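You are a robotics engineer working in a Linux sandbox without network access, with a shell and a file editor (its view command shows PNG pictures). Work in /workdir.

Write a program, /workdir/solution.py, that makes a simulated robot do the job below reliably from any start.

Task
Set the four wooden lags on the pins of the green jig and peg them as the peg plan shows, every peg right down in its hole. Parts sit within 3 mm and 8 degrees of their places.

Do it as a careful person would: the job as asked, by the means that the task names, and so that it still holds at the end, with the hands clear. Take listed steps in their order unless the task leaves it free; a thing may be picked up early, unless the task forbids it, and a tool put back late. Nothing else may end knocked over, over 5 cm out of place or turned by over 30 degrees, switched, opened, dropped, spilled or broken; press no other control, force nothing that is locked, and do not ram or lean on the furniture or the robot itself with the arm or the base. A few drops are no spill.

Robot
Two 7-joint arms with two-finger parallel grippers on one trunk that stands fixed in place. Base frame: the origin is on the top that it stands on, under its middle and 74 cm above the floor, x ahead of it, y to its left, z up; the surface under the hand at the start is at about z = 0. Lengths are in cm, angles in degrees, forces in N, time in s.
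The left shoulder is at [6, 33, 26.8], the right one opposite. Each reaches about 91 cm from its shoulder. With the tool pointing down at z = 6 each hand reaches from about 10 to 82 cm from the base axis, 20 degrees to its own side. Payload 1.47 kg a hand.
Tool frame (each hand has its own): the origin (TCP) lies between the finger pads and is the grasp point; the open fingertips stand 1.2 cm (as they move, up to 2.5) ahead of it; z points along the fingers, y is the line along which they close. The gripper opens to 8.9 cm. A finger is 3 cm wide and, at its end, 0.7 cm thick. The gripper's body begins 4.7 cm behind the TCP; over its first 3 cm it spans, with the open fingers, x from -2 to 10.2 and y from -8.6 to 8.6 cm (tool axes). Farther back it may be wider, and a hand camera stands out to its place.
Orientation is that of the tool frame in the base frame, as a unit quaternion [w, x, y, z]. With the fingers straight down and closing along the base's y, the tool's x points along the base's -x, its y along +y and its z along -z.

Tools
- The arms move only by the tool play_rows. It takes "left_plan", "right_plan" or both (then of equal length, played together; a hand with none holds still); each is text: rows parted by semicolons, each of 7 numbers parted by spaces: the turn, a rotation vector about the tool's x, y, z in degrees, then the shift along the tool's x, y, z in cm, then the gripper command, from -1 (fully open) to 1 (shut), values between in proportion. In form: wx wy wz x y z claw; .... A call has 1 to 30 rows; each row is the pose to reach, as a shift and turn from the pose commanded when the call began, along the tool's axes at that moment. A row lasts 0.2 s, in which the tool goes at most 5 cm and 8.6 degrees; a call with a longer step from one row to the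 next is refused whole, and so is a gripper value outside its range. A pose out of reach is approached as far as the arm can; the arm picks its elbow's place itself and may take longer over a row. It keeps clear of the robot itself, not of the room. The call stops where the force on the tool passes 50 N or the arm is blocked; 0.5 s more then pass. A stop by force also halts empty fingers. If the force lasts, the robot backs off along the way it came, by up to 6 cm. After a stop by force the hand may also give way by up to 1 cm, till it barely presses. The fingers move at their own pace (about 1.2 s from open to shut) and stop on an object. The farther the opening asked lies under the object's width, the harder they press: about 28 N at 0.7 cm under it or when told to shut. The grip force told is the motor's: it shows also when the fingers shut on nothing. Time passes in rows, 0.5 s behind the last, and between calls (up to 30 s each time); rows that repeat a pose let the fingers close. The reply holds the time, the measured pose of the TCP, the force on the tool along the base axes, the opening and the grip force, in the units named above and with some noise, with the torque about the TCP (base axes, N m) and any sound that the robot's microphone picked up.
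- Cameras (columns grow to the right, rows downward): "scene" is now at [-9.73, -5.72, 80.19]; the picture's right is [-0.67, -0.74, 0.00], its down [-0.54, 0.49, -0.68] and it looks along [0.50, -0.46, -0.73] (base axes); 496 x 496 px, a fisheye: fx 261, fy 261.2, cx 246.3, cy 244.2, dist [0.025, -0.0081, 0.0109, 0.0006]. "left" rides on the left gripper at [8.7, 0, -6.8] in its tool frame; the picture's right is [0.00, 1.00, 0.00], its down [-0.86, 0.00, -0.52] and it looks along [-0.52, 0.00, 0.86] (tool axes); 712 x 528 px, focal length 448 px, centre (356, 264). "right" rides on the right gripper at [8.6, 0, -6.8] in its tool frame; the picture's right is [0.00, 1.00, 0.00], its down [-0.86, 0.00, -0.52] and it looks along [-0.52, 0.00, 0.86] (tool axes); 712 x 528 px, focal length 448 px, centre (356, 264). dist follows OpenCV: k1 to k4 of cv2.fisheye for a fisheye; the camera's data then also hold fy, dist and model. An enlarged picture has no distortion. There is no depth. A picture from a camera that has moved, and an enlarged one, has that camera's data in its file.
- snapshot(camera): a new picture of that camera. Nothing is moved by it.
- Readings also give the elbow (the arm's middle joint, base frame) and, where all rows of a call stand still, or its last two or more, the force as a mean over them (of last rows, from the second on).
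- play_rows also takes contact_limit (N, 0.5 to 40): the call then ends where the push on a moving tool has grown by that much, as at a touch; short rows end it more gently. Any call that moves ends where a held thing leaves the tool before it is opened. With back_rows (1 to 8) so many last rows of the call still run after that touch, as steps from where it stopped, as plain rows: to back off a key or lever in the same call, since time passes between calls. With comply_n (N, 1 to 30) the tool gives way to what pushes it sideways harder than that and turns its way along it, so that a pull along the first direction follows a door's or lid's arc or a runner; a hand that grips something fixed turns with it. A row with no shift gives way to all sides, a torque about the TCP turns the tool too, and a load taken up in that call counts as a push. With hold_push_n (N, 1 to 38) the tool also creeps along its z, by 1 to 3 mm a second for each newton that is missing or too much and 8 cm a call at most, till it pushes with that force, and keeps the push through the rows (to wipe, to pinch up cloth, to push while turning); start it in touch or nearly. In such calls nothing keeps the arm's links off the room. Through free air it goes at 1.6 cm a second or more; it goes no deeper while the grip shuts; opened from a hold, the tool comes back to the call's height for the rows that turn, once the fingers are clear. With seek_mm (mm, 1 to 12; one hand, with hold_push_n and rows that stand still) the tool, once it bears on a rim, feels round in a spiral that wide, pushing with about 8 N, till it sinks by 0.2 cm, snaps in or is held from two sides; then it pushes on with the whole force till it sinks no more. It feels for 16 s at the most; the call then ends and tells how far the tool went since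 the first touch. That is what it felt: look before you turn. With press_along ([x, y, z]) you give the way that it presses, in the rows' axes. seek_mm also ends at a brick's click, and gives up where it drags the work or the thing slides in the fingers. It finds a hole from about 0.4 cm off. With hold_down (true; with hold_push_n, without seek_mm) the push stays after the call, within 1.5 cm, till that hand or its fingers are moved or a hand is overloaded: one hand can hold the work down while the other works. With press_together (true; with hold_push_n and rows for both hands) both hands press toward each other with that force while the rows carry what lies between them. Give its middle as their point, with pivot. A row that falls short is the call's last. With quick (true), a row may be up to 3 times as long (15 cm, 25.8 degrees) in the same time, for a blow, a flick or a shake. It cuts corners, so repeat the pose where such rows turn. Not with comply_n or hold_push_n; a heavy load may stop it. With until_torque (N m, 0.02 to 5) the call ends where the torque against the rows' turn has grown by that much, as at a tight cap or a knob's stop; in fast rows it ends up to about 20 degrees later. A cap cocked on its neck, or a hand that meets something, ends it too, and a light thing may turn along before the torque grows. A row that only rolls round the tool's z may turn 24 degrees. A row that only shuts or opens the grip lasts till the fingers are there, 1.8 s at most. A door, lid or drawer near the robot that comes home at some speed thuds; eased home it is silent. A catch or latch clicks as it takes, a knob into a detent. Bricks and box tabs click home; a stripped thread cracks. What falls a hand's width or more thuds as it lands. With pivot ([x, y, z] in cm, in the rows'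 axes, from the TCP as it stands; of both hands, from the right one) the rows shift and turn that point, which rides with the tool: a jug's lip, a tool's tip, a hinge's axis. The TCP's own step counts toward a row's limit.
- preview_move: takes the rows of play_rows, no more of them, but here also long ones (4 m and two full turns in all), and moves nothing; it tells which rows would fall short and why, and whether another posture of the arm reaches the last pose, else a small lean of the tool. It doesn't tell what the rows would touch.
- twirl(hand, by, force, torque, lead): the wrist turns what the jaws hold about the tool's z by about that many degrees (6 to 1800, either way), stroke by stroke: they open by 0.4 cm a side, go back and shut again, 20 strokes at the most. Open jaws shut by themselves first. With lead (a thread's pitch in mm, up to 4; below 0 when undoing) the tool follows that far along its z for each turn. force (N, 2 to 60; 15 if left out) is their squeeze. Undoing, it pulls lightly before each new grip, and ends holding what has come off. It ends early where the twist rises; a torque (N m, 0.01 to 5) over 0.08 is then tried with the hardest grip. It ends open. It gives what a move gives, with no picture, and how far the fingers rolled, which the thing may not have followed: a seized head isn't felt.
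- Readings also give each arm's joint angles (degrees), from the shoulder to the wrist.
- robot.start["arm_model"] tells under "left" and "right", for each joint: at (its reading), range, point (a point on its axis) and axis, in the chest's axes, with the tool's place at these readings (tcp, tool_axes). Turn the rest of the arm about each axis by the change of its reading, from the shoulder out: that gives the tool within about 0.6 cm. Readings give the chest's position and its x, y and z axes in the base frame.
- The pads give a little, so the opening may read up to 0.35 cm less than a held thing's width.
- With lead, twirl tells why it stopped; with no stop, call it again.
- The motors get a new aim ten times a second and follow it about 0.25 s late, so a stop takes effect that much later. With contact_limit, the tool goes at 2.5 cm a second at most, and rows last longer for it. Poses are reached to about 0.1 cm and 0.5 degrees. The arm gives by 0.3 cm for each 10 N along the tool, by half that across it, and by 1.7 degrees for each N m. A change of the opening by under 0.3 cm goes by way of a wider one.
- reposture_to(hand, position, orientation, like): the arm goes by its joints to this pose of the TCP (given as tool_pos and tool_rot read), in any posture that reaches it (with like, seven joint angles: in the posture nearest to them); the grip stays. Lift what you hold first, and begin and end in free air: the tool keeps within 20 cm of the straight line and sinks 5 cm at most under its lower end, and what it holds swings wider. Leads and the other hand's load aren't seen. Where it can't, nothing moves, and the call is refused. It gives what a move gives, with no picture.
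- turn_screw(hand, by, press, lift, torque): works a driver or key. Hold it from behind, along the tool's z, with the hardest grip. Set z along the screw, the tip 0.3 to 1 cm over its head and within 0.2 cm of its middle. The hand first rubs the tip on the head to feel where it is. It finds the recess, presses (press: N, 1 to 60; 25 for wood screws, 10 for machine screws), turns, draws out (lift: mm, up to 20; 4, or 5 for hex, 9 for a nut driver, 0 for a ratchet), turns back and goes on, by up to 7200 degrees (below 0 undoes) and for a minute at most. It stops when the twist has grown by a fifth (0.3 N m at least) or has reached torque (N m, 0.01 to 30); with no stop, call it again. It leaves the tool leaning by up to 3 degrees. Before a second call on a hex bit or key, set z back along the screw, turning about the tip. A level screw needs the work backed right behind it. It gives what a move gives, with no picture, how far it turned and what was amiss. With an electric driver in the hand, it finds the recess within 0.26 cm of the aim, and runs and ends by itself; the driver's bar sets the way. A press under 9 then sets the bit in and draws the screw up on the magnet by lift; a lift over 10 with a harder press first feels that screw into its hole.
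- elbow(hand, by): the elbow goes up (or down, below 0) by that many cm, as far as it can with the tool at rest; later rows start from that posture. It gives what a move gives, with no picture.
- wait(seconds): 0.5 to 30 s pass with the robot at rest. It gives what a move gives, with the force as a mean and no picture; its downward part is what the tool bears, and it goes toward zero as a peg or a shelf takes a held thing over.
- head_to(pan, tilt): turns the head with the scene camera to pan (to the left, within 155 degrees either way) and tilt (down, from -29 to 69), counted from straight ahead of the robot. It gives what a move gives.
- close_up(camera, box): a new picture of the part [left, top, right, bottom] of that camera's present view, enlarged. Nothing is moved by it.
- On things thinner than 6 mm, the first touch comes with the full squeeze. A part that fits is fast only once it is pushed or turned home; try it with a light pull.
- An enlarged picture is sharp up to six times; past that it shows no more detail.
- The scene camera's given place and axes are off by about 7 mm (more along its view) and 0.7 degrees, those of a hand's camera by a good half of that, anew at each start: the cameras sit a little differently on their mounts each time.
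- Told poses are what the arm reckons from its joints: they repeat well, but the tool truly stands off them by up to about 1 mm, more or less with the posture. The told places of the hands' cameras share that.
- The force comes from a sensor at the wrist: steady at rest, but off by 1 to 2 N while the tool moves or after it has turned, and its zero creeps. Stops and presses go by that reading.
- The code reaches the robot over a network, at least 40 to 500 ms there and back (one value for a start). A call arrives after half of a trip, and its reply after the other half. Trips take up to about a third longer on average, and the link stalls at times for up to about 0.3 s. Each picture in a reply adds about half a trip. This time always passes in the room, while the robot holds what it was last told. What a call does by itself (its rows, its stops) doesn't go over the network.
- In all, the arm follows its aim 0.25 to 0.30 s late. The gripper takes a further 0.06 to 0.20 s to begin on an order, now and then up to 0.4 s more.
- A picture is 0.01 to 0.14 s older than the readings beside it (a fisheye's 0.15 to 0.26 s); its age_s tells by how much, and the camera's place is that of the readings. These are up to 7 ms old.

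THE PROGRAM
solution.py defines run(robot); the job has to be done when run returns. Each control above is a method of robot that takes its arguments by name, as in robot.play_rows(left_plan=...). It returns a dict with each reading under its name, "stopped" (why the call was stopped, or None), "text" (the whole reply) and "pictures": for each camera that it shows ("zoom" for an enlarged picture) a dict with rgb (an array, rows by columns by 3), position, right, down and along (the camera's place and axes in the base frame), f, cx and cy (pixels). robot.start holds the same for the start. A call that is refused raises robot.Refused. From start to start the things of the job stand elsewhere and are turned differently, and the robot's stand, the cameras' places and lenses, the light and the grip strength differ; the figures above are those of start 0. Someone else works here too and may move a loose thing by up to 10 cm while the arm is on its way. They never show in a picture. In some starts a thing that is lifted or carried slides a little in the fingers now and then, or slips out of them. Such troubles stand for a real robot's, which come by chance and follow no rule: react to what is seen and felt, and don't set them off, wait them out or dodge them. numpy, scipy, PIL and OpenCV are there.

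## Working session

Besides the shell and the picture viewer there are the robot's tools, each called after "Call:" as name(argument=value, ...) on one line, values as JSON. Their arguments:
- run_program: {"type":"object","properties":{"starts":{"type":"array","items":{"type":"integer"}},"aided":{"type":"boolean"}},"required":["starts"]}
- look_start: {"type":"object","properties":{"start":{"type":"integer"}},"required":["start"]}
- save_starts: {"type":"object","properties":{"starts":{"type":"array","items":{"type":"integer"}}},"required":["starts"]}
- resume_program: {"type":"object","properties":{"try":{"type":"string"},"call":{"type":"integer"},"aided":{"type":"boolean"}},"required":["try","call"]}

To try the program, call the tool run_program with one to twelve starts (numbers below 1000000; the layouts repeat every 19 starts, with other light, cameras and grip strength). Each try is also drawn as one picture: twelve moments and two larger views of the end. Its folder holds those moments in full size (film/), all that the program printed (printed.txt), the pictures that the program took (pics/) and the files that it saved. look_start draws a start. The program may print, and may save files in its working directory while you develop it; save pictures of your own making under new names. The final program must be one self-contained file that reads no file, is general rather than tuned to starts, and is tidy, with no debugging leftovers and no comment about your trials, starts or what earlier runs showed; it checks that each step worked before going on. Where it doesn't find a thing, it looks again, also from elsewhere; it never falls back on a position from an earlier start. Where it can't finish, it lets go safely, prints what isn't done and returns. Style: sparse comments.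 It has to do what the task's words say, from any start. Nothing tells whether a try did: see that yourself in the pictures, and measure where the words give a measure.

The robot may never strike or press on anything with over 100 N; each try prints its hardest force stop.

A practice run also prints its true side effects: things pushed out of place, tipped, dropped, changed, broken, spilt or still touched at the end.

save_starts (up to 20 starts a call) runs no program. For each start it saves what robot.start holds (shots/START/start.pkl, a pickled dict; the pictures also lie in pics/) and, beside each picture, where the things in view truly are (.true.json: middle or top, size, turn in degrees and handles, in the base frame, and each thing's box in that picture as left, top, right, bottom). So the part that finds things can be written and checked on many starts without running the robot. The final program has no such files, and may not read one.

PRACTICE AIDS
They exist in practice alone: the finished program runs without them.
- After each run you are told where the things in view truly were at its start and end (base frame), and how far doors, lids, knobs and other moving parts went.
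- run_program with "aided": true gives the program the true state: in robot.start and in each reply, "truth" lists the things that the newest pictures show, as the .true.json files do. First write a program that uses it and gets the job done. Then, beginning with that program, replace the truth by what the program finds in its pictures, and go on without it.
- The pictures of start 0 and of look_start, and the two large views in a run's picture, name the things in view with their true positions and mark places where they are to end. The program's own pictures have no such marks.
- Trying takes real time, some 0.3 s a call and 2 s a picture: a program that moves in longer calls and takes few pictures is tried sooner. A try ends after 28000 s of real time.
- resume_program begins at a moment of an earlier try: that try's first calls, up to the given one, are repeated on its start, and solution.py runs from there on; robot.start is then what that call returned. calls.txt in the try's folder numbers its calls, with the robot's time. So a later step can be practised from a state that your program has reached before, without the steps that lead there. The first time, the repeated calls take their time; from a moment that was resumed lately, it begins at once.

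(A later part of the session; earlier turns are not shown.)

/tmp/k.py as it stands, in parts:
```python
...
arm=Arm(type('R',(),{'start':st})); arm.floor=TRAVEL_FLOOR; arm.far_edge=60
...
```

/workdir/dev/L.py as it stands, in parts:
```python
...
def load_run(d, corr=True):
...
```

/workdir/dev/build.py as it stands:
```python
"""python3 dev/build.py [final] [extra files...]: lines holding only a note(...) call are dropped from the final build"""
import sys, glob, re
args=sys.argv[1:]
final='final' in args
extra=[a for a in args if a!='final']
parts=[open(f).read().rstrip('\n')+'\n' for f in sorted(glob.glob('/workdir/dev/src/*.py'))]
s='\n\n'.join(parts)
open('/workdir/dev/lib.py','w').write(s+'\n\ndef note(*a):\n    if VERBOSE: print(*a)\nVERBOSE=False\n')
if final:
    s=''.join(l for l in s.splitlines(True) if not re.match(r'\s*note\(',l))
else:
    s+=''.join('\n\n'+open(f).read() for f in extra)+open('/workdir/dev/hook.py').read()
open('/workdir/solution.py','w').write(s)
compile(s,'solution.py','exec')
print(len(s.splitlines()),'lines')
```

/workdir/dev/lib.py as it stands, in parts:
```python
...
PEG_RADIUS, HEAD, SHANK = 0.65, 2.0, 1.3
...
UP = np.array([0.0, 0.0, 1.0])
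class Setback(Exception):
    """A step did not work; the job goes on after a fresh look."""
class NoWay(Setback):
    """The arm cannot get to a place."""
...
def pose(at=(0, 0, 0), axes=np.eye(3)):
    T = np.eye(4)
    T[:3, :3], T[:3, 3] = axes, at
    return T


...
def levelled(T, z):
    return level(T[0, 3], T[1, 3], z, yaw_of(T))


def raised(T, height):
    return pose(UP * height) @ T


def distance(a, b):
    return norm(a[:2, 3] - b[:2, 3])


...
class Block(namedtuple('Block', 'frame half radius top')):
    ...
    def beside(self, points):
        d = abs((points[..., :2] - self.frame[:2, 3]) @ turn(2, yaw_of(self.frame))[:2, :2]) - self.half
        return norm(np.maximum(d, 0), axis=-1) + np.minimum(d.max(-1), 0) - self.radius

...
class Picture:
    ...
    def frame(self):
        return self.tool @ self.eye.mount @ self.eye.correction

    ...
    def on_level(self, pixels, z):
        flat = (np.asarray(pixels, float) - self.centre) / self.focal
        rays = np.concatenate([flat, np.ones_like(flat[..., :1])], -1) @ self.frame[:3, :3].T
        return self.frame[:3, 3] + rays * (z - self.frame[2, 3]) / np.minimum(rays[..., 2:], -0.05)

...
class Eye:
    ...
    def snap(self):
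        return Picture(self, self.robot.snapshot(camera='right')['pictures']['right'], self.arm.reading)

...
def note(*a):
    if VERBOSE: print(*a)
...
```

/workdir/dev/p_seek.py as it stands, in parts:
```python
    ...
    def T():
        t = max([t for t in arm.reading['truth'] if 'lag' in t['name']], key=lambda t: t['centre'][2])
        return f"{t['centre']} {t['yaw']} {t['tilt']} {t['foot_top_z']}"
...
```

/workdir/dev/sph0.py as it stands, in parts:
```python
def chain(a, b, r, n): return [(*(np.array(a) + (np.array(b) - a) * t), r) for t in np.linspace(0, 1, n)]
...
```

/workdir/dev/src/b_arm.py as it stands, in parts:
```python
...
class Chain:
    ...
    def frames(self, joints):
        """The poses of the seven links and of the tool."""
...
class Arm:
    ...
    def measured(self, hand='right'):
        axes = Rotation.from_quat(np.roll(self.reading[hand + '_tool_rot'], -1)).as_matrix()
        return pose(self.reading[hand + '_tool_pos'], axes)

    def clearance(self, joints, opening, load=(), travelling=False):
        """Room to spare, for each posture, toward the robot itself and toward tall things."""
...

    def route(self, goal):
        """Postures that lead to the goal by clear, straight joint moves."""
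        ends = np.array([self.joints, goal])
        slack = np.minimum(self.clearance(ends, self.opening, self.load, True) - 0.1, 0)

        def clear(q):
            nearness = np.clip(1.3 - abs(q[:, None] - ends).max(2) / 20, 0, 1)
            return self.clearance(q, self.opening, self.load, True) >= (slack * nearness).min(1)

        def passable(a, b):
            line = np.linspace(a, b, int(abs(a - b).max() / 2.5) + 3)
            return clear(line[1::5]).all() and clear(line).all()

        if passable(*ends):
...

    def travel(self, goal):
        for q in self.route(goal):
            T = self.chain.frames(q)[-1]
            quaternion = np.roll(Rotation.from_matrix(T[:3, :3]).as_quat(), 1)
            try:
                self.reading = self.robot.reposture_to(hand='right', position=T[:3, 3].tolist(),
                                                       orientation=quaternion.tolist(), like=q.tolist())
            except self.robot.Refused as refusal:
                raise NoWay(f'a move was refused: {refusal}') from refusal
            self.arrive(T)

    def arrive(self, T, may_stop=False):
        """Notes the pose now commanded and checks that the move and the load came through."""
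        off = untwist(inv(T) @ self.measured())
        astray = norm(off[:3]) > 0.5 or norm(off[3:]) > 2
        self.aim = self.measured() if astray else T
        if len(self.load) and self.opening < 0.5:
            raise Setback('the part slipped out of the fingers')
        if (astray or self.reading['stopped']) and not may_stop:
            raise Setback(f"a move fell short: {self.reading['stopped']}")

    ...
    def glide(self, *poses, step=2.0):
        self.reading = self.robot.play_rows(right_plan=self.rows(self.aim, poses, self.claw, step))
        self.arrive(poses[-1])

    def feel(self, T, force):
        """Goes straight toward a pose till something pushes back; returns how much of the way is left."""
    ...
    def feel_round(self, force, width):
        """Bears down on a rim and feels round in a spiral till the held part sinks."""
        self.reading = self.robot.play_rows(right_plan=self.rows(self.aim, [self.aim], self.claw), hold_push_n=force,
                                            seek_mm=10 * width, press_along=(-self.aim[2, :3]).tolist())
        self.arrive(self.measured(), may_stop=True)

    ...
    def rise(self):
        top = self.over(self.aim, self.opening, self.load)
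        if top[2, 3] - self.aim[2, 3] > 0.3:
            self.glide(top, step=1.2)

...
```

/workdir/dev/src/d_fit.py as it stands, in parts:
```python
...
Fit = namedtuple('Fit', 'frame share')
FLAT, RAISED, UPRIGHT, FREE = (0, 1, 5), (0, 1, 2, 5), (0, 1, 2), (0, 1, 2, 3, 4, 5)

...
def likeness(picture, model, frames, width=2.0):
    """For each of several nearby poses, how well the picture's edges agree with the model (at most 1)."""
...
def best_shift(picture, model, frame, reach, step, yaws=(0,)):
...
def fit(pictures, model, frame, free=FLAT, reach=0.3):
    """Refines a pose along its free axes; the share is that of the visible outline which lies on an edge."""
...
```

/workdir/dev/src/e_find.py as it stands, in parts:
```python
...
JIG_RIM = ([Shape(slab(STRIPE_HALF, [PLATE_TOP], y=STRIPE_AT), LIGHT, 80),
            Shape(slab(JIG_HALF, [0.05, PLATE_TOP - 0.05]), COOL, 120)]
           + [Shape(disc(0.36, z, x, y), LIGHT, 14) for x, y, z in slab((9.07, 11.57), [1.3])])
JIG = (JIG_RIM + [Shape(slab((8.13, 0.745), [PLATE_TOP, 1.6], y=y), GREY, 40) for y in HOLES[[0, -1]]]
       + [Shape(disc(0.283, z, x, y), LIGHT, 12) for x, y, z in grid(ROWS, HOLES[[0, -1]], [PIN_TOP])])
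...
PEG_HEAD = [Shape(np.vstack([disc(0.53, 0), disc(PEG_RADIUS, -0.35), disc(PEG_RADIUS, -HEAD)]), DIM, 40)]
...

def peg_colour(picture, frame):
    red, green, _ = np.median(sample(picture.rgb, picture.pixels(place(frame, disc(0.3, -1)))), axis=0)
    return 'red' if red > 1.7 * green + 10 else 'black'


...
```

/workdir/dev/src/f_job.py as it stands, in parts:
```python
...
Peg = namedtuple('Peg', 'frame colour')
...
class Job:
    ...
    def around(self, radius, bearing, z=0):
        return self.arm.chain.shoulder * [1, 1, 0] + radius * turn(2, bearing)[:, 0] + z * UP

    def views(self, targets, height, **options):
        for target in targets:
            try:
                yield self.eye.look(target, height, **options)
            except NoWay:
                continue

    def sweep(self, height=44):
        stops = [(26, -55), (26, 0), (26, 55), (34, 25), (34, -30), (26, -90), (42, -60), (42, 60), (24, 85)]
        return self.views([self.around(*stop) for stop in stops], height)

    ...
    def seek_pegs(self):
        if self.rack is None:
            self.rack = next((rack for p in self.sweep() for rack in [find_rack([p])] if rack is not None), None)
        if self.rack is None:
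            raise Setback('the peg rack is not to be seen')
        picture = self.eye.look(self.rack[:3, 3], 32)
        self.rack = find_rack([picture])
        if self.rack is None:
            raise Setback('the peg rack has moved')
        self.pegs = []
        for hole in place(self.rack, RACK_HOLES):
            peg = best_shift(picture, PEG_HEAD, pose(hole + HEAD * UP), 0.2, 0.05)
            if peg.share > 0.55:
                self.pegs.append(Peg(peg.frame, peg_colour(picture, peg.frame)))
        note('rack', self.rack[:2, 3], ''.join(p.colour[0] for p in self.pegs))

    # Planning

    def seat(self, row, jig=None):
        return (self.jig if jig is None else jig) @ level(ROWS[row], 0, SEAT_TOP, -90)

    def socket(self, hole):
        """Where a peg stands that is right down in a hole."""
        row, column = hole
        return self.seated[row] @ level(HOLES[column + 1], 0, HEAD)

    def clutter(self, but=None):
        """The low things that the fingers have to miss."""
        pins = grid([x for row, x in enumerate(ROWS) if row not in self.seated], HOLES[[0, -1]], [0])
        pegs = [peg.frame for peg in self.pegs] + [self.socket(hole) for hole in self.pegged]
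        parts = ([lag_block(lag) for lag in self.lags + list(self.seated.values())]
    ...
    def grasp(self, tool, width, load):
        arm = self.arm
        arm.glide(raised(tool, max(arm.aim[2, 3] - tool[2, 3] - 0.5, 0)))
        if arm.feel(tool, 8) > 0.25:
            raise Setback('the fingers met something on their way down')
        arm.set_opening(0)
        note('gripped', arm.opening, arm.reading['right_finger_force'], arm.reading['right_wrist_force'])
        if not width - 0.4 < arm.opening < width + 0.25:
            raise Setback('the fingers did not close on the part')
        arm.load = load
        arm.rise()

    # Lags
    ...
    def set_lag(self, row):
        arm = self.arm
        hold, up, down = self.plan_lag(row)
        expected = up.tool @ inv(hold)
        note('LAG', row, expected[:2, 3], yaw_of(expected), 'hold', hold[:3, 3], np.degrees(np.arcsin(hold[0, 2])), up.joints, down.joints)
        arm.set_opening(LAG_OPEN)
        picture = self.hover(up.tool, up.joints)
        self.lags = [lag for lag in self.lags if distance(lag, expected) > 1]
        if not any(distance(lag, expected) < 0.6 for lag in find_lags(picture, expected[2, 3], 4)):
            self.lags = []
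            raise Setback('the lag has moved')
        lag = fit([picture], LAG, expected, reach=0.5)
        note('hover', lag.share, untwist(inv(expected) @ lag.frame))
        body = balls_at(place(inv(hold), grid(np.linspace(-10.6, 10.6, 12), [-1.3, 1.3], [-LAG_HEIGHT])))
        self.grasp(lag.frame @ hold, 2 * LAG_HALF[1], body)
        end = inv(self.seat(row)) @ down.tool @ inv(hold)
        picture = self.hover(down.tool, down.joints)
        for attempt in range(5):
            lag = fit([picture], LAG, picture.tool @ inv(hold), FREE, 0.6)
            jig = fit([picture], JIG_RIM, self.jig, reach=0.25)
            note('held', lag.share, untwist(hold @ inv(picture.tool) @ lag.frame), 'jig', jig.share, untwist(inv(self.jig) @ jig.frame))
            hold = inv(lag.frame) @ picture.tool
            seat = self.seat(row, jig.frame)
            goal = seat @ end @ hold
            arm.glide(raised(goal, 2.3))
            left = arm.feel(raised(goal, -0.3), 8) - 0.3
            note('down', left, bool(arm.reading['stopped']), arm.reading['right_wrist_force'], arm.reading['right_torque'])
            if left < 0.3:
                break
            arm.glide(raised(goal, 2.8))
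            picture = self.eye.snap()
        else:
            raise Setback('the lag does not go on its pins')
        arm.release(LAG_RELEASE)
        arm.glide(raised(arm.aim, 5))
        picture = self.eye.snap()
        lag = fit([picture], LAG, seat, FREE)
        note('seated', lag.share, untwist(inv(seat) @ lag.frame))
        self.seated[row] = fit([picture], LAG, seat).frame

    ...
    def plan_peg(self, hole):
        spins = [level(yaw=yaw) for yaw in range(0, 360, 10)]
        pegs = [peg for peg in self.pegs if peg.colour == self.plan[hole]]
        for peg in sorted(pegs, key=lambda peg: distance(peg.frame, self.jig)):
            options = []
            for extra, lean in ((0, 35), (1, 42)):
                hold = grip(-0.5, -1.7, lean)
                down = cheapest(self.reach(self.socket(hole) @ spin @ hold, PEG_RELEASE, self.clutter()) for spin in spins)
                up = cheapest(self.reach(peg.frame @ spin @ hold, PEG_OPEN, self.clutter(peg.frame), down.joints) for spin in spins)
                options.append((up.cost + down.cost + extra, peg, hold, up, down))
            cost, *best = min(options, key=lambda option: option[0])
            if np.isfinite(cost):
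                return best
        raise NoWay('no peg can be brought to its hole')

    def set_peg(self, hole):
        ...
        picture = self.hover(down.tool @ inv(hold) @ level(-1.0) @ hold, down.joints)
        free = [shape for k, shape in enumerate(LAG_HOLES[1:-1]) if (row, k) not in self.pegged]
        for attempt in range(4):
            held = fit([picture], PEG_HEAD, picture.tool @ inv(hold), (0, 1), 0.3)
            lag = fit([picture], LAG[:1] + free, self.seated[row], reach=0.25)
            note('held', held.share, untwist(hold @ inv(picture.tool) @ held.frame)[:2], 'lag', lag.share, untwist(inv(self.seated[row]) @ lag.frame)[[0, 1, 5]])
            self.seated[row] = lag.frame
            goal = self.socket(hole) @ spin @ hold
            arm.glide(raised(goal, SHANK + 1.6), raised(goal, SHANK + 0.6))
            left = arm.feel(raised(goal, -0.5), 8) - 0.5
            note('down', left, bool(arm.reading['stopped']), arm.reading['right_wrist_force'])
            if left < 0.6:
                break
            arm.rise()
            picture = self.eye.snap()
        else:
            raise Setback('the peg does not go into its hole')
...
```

```bash
cd /workdir && python3 - <<'E'
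import sys; sys.path.insert(0,'/workdir/dev')
from L import *
for s in (3,5):
    R=load_run(f'010_start{s}'); R.arm.floor=5.6
    for e in R.log:
        if 'refused' in e:
            a=np.array(e['last']['right_joint angles']); b=np.array(e['kw']['like']); print(s,e['n'],a,e['last']['right_tool_pos'],'->',b,np.array(e['kw']['position']),e['last']['right_opening'])
            q=np.linspace(a,b,12); print(R.arm.clearance(q,e['last']['right_opening'])); T=R.arm.chain.frames(q)[-1][:,:3,3]; print(T.T.round(1))
E
tail -12 runs/010_start3/notes.txt | cut -c1-200;  tail -5 runs/010_start5/notes.txt | cut -c1-200; grep -h "LAG" runs/010_start[0-5]/notes.txt | cut -c1-220
```

```text
3 77 [  -6.2   25.4   79.2  138.   -17.8   82.  -159.7] [12.94, -10.73, 9.14] -> [  5.686 -14.236  34.715 118.295 -10.695 102.107   6.524] [ 31.274 -17.791  30.026] 2.59
[ 2.494  4.575  7.317  8.881  9.166 10.742 13.634 13.81  13.404 12.506 11.98  10.633]
[[ 13.   15.4  17.8  20.1  22.2  24.2  26.1  27.6  29.   30.   30.8  31.3]
 [-10.7 -11.1 -11.6 -12.1 -12.7 -13.2 -13.9 -14.5 -15.2 -16.  -16.8 -17.8]
 [  9.2   9.7  10.6  11.8  13.3  15.   17.   19.3  21.8  24.4  27.2  30. ]]
5 139 [115.   14.1 -41.1 131.3  -3.   78.4 163.6] [17.21, -7.47, 9.12] -> [119.052 -13.703 -38.571 111.649   1.455  75.471  -5.719] [13.106 10.364 33.605] 2.6
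[ 3.769  3.895  4.954  5.34   5.537  6.507  7.982  9.73  11.815 12.822 13.278 13.422]
[[17.2 16.7 16.3 15.8 15.4 14.9 14.5 14.1 13.8 13.5 13.3 13.1]
 [-7.4 -5.1 -2.9 -0.8  1.2  3.   4.7  6.2  7.6  8.7  9.6 10.4]
 [ 9.1 10.5 12.  13.7 15.7 17.8 20.1 22.5 25.1 27.8 30.7 33.6]]
[175s c120 p31] down 1.64 True [-1.1, -0.5, -0.8] [0.02, 0.05, -0.09]
[176s c122 p32] held 0.99 [-0.   -0.    0.    0.15 -0.54 -0.15] jig 0.71 [0.06 0.11 0.   0.   0.   0.01]
[178s c124 p32] down 1.65 True [-1.0, -0.6, 0.2] [0.03, 0.01, -0.1]
[179s c126 p33] held 0.99 [ 0.    0.    0.    0.05  0.04 -0.03] jig 0.68 [ 0.05  0.12  0.    0.    0.   -0.01]
[182s c128 p33] down 1.71 True [0.0, 0.0, 0.6] [-0.01, 0.02, 0.0]
[183s c130 p34] held 0.98 [ 0.    0.    0.   -0.22  0.32  0.01] jig 0.68 [0.06 0.08 0.   0.   0.   0.01]
[186s c132 p34] down 1.64 True [-0.6, -0.6, 0.5] [0.05, 0.02, -0.04]
[186s c134 p35] held 0.99 [ 0.   -0.    0.    0.12 -0.01  0.  ] jig 0.67 [0.07 0.12 0.   0.   0.   0.02]
[189s c136 p35] down 1.69 True [0.0, 0.1, 0.6] [0.03, -0.02, -0.04]
[190s c138 p36] SETBACK the lag does not go on its pins 
[198s c146 p38] SETBACK no lag can be brought to its row 
[201s c150 p39] END cpu 9.02
[198s c134 p44] hover 1.00 [ 0.06  0.01  0.   -0.    0.    0.03]
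[205s c137 p44] gripped 2.60 28.10 [0.2, 0.0, 0.0]
[206s c139 p44] REFUSED reposture_to it found no way there; nothing moved
[206s c139 p44] SETBACK a move was refused: it found no way there; nothing moved 
[213s c143 p45] END cpu 11.13
[31s c15 p7] LAG 0 [ 33.78 -24.44] 107.38 hold [-0.1  0.   1.7] 25.00 [  -0.8   -13.14    3.6   158.78   35.26   46.92 -132.  ] [ -61.41  -38.33    0.19  171.9    12.77   69.1  -158.  ]
[56s c29 p10] LAG 1 [ 25.61 -18.29] -91.32 hold [-0.1  0.   1.7] 25.00 [ 50.38 -12.46  -0.93 156.54 -18.76  57.24 154.  ] [ -52.13  -31.5     0.02  168.22   16.83   64.41 -152.  ]
[87s c44 p13] LAG 2 [ 18.06 -14.01] -93.41 hold [-0.1  0.   1.7] 25.00 [ 56.95 -12.97   8.82 156.44  -8.    60.03 164.  ] [ -45.87  -24.29    1.32  163.5    20.87   60.59 -148.  ]
[118s c60 p16] LAG 3 [  8.19 -15.78] -84.17 hold [-0.1  0.   1.7] 25.00 [ 49.88 -28.58  40.69 164.18  14.17  64.31 158.  ] [ -38.39  -17.19   -0.24  158.06   23.05   57.47 -144.  ]
[31s c15 p7] LAG 0 [30.55 -5.82] -93.61 hold [-7.46  0.    1.66] 42.00 [ 69.06  34.17  -7.4   97.71 -12.25  87.32 160.  ] [ 50.01 -22.79  15.6  165.94 -12.53  74.59 160.  ]
[54s c29 p10] LAG 1 [24.68 -4.19] -89.47 hold [-0.96  0.    1.66] 42.00 [ 85.15  22.76 -18.52 117.52  -9.55  79.72 160.  ] [ 47.14 -30.35  -0.53 172.23 -28.79  73.61 154.  ]
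[75s c43 p13] LAG 2 [19.04 -6.19] -87.16 hold [-0.96  0.    1.66] 42.00 [108.55  18.96 -35.48 126.62  -3.87  77.33 160.  ] [ 42.11 -22.25  -3.53 166.78 -35.07  69.41 152.  ]
[94s c59 p19] LAG 2 [27.05 -3.13] -86.45 hold [-0.61  0.    1.71] 35.00 [ 68.09  18.14  -3.27 120.54 -15.72  73.41 160.  ] [ 34.17 -30.51  -0.88 170.5  -32.31  65.09 144.  ]
[117s c73 p22] LAG 3 [ 11.27 -11.01] -97.87 hold [0.55 0.   1.56] 12.00 [ 45.83 -29.74  35.34 165.89  19.31  53.12 160.  ] [  5.79 -35.99   1.86 172.27 -15.04  46.27 108.  ]
[36s c15 p7] LAG 0 [29.32  2.44] -88.78 hold [-2.61  0.    1.71] 35.00 [ 68.54  31.38  -3.04  99.78 -12.99  81.25 160.  ] [ 60.09 -31.66   2.67 170.09 -15.09  73.62 160.  ]
[120s c70 p25] LAG 0 [23.75 -2.48] -88.46 hold [-2.61  0.    1.71] 35.00 [ 86.12  21.23 -17.86 117.22  -7.36  74.98 160.  ] [ 60.09 -31.66   2.67 170.09 -15.09  73.62 160.  ]
[200s c126 p43] LAG 0 [18.03 -0.38] -94.84 hold [-2.61  0.    1.71] 35.00 [110.85  27.17 -39.62 114.84   8.03  78.39 160.  ] [ 60.09 -31.66   2.67 170.09 -15.09  73.62 160.  ]
[31s c16 p7] LAG 0 [28.65 -4.94] -91.60 hold [-7.46  0.    1.66] 42.00 [ 73.74  33.71  -9.49  98.72 -10.84  86.96 160.  ] [ 50.1  -22.81  15.66 165.98 -12.5   74.56 160.  ]
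[65s c42 p13] LAG 1 [22.51 -6.78] -85.05 hold [-0.96  0.    1.66] 42.00 [ 91.93  17.21 -22.18 126.2  -11.31  76.46 160.  ] [ 47.23 -30.38  -0.49 172.28 -28.79  73.58 154.  ]
[96s c68 p19] LAG 2 [ 12.68 -11.53] -108.73 hold [-0.96  0.    1.66] 42.00 [   3.7    17.87   68.7   138.66  -12.44   78.13 -166.  ] [ 35.24 -22.4    3.85 167.1  -32.87  67.91 150.  ]
[128s c90 p25] LAG 2 [ 12.93 -11.58] -110.16 hold [-0.96  0.    1.66] 42.00 [   3.21   17.55   68.21  138.66  -11.87   77.98 -166.  ] [ -41.74  -22.02    2.88  166.63   34.72   69.3  -152.  ]
[154s c109 p29] LAG 3 [  4.21 -16.26] -93.96 hold [-0.1  0.   1.7] 25.00 [ 131.19  -30.43  -42.35  164.82  -16.69   65.36 -158.  ] [ -19.48  -29.1     0.15  168.23   29.76   53.63 -130.  ]
[33s c15 p7] LAG 0 [ 35.01 -13.  ] 69.98 hold [-0.1  0.   1.7] 25.00 [ 55.12 -13.91 -21.29 164.47  49.94  12.5  -84.  ] [ -61.1   -37.96    0.45  171.72   13.05   68.92 -158.  ]
[66s c34 p11] LAG 1 [ 24.24 -15.36] -84.39 hold [-0.1  0.   1.7] 25.00 [ 57.76 -10.79  -1.55 154.92 -18.93  57.18 154.  ] [ -51.81  -31.15    0.2   168.01   17.02   64.26 -152.  ]
[147s c91 p29] LAG 1 [ 18.14 -16.43] -90.04 hold [-0.1  0.   1.7] 25.00 [ 55.42 -18.09   9.36 161.12  -9.12  59.68 160.  ] [ -51.81  -31.15    0.2   168.01   17.02   64.26 -152.  ]
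[226s c149 p47] LAG 1 [ 13.15 -11.18] -86.69 hold [-0.1  0.   1.7] 25.00 [ 50.01 -12.66  28.33 154.8   -1.21  60.42 164.  ] [ -51.81  -31.15    0.2   168.01   17.02   64.26 -152.  ]
[33s c15 p7] LAG 0 [ 34.29 -10.16] 83.54 hold [-2.96  0.    1.66] 42.00 [   8.58  -10.84   12.19  162.37   83.42   39.   -136.  ] [ -48.77  -22.13  -17.98  165.27   11.38   74.47 -160.  ]
[108s c73 p25] LAG 0 [ 23.13 -11.17] -90.27 hold [-2.61  0.    1.71] 35.00 [ 86.97   8.18 -22.06 135.39 -11.99  69.56 162.  ] [ -59.42  -31.38   -3.72  169.88   14.31   73.53 -160.  ]
[189s c131 p43] LAG 0 [ 17.17 -10.3 ] -90.55 hold [-2.96  0.    1.66] 42.00 [117.1   16.6  -43.32 131.43  -1.06  76.73 162.  ] [ -48.77  -22.13  -17.98  165.27   11.38   74.47 -160.  ]
```

```bash
cd /workdir && python3 - <<'E'
s=open('/workdir/dev/src/b_arm.py').read()
s=s.replace("    def route(self, goal):","    def route(self, goal, refused):")
s=s.replace('''        def passable(a, b):
''','''        def passable(a, b):
            if any(abs(hop - [a, b]).max() < 8 for hop in refused):
                return False
''')
a=s.index('    def travel('); b=s.index('    def arrive(')
s=s[:a]+'''    def travel(self, goal):
        refused = []
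        while len(refused) < 8:
            for q in self.route(goal, refused):
                T = self.chain.frames(q)[-1]
                quaternion = np.roll(Rotation.from_matrix(T[:3, :3]).as_quat(), 1)
                try:
                    self.reading = self.robot.reposture_to(hand='right', position=T[:3, 3].tolist(),
                                                           orientation=quaternion.tolist(), like=q.tolist())
                except self.robot.Refused:
                    refused.append(np.array([self.joints, q]))
                    break
                self.arrive(T)
            else:
                return
        raise NoWay('the way was refused')

'''+s[b:]
open('/workdir/dev/src/b_arm.py','w').write(s)

s=open('/workdir/dev/src/d_fit.py').read()
s=s.replace("FLAT, RAISED, UPRIGHT, FREE = (0, 1, 5), (0, 1, 2, 5), (0, 1, 2), (0, 1, 2, 3, 4, 5)","SHIFTED, FLAT, RAISED, PITCHED, FREE = (0, 1), (0, 1, 5), (0, 1, 2, 5), (0, 1, 2, 4, 5), (0, 1, 2, 3, 4, 5)")
open('/workdir/dev/src/d_fit.py','w').write(s)

s=open('/workdir/dev/src/e_find.py').read()
s=s.replace('''def peg_colour(''','''def peg_spots(picture):
    """Pixels where a dark or red blob as thick as a peg's head shows."""
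    size = PEG_RADIUS * picture.focal / (picture.frame[2, 3] - 2)
    wide, narrow = (cv2.getStructuringElement(cv2.MORPH_ELLIPSE, (2 * int(k * size) + 1,) * 2) for k in (1.7, 0.7))
    image = np.log(cv2.GaussianBlur(picture.rgb[..., 1], (0, 0), 1) + 10)
    depth = cv2.morphologyEx(cv2.morphologyEx(image, cv2.MORPH_BLACKHAT, wide), cv2.MORPH_OPEN, narrow)
    depth = cv2.GaussianBlur(depth, (0, 0), 0.6 * size)
    peaks = (depth == cv2.dilate(depth, wide)) & (depth > 0.12) & (picture.free > 0)
    return np.argwhere(peaks)[:, ::-1]


def standing_pegs(picture):
    """Pegs that seem to stand on the bench."""
    found = []
    for spot in picture.on_level(peg_spots(picture), SHANK + HEAD / 2):
        guess = best_shift(picture, PEG_HEAD, pose(spot + HEAD / 2 * UP), 0.5, 0.1)
        if guess.share > 0.7:
            found.append(fit([picture], PEG_HEAD, guess.frame, SHIFTED, 0.15))
    return [peg.frame for peg in sorted(found, key=lambda f: -f.share) if peg.share > 0.6]


def peg_colour(''')
open('/workdir/dev/src/e_find.py','w').write(s)

s=open('/workdir/dev/src/f_job.py').read()
s=s.replace('''        note('rack', self.rack[:2, 3], ''.join(p.colour[0] for p in self.pegs))
''','''        note('rack', self.rack[:2, 3], ''.join(p.colour[0] for p in self.pegs))
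        examined = []
        pictures = itertools.chain([picture], self.views([self.around(22, -90)], 34), self.sweep(36))
        while len(self.pegs) + len(self.pegged) < len(self.plan) and (picture := next(pictures, None)):
            for guess in standing_pegs(picture):
                if min(block.beside(guess[:3, 3]) for block in self.clutter()) < 0.3 or any(distance(guess, g) < 1.5 for g in examined):
                    continue
                examined.append(guess)
                close = list(self.views([guess[:3, 3]], 24, tilts=(-20, 20, 0)))
                peg = fit([picture] + close, PEG_HEAD, guess, (0, 1, 2))
                note('loose', peg.share, peg.frame[:3, 3], [likeness(p, PEG_HEAD, [peg.frame]) for p in [picture] + close])
                if close and peg.share > 0.65 and abs(peg.frame[2, 3] - HEAD - SHANK) < 0.6:
                    self.pegs.append(Peg(levelled(peg.frame, HEAD + SHANK), peg_colour(picture, peg.frame)))
                    if len(self.pegs) + len(self.pegged) >= len(self.plan):
                        break
''')
s=s.replace('''    # Lags
''','''    def sink(self, goal, clearance, slack):
        """Lowers the held part into its place, feeling round for it where it lands on a rim."""
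        arm = self.arm
        arm.glide(raised(goal, clearance))
        arm.feel(raised(goal, -0.5), 6)
        note('down', arm.measured()[2, 3] - goal[2, 3], arm.reading['right_wrist_force'])
        for _ in range(2):
            if arm.measured()[2, 3] - goal[2, 3] > slack:
                arm.feel_round(14, 0.4)
                note('seek', arm.measured()[:3, 3] - goal[:3, 3], arm.reading['stopped'])
        return arm.measured()[2, 3] - goal[2, 3] < slack

    # Lags
''')
s=s.replace("picture.tool @ inv(hold), FREE, 0.6)","picture.tool @ inv(hold), PITCHED, 0.6)").replace("jig = fit([picture], JIG_RIM, self.jig, reach=0.25)","jig = fit([picture], JIG, self.jig, reach=0.25)")
a=s.index("            arm.glide(raised(goal, 2.3))"); b=s.index("            picture = self.eye.snap()\n        else:\n            raise Setback('the lag does")
s=s[:a]+'''            if self.sink(goal, 2.3, 0.25):
                break
            arm.glide(raised(goal, 2.3), step=0.4)
'''+s[b:]
a=s.index("            arm.glide(raised(goal, SHANK + 1.6)"); b=s.index("            arm.rise()\n            picture = self.eye.snap()")
s=s[:a]+'''            arm.glide(raised(goal, SHANK + HEAD + 0.3))
            if self.sink(goal, SHANK + 0.6, 0.6):
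                break
'''+s[b:]
s=s.replace("expected[2, 3], 4))","expected[2, 3], 5))").replace("key=lambda peg: distance(peg.frame, self.jig)","key=lambda peg: (round(peg.frame[2, 3]), distance(peg.frame, self.jig))")
open('/workdir/dev/src/f_job.py','w').write(s)
E
python3 dev/build.py
```

```text
1205 lines
```

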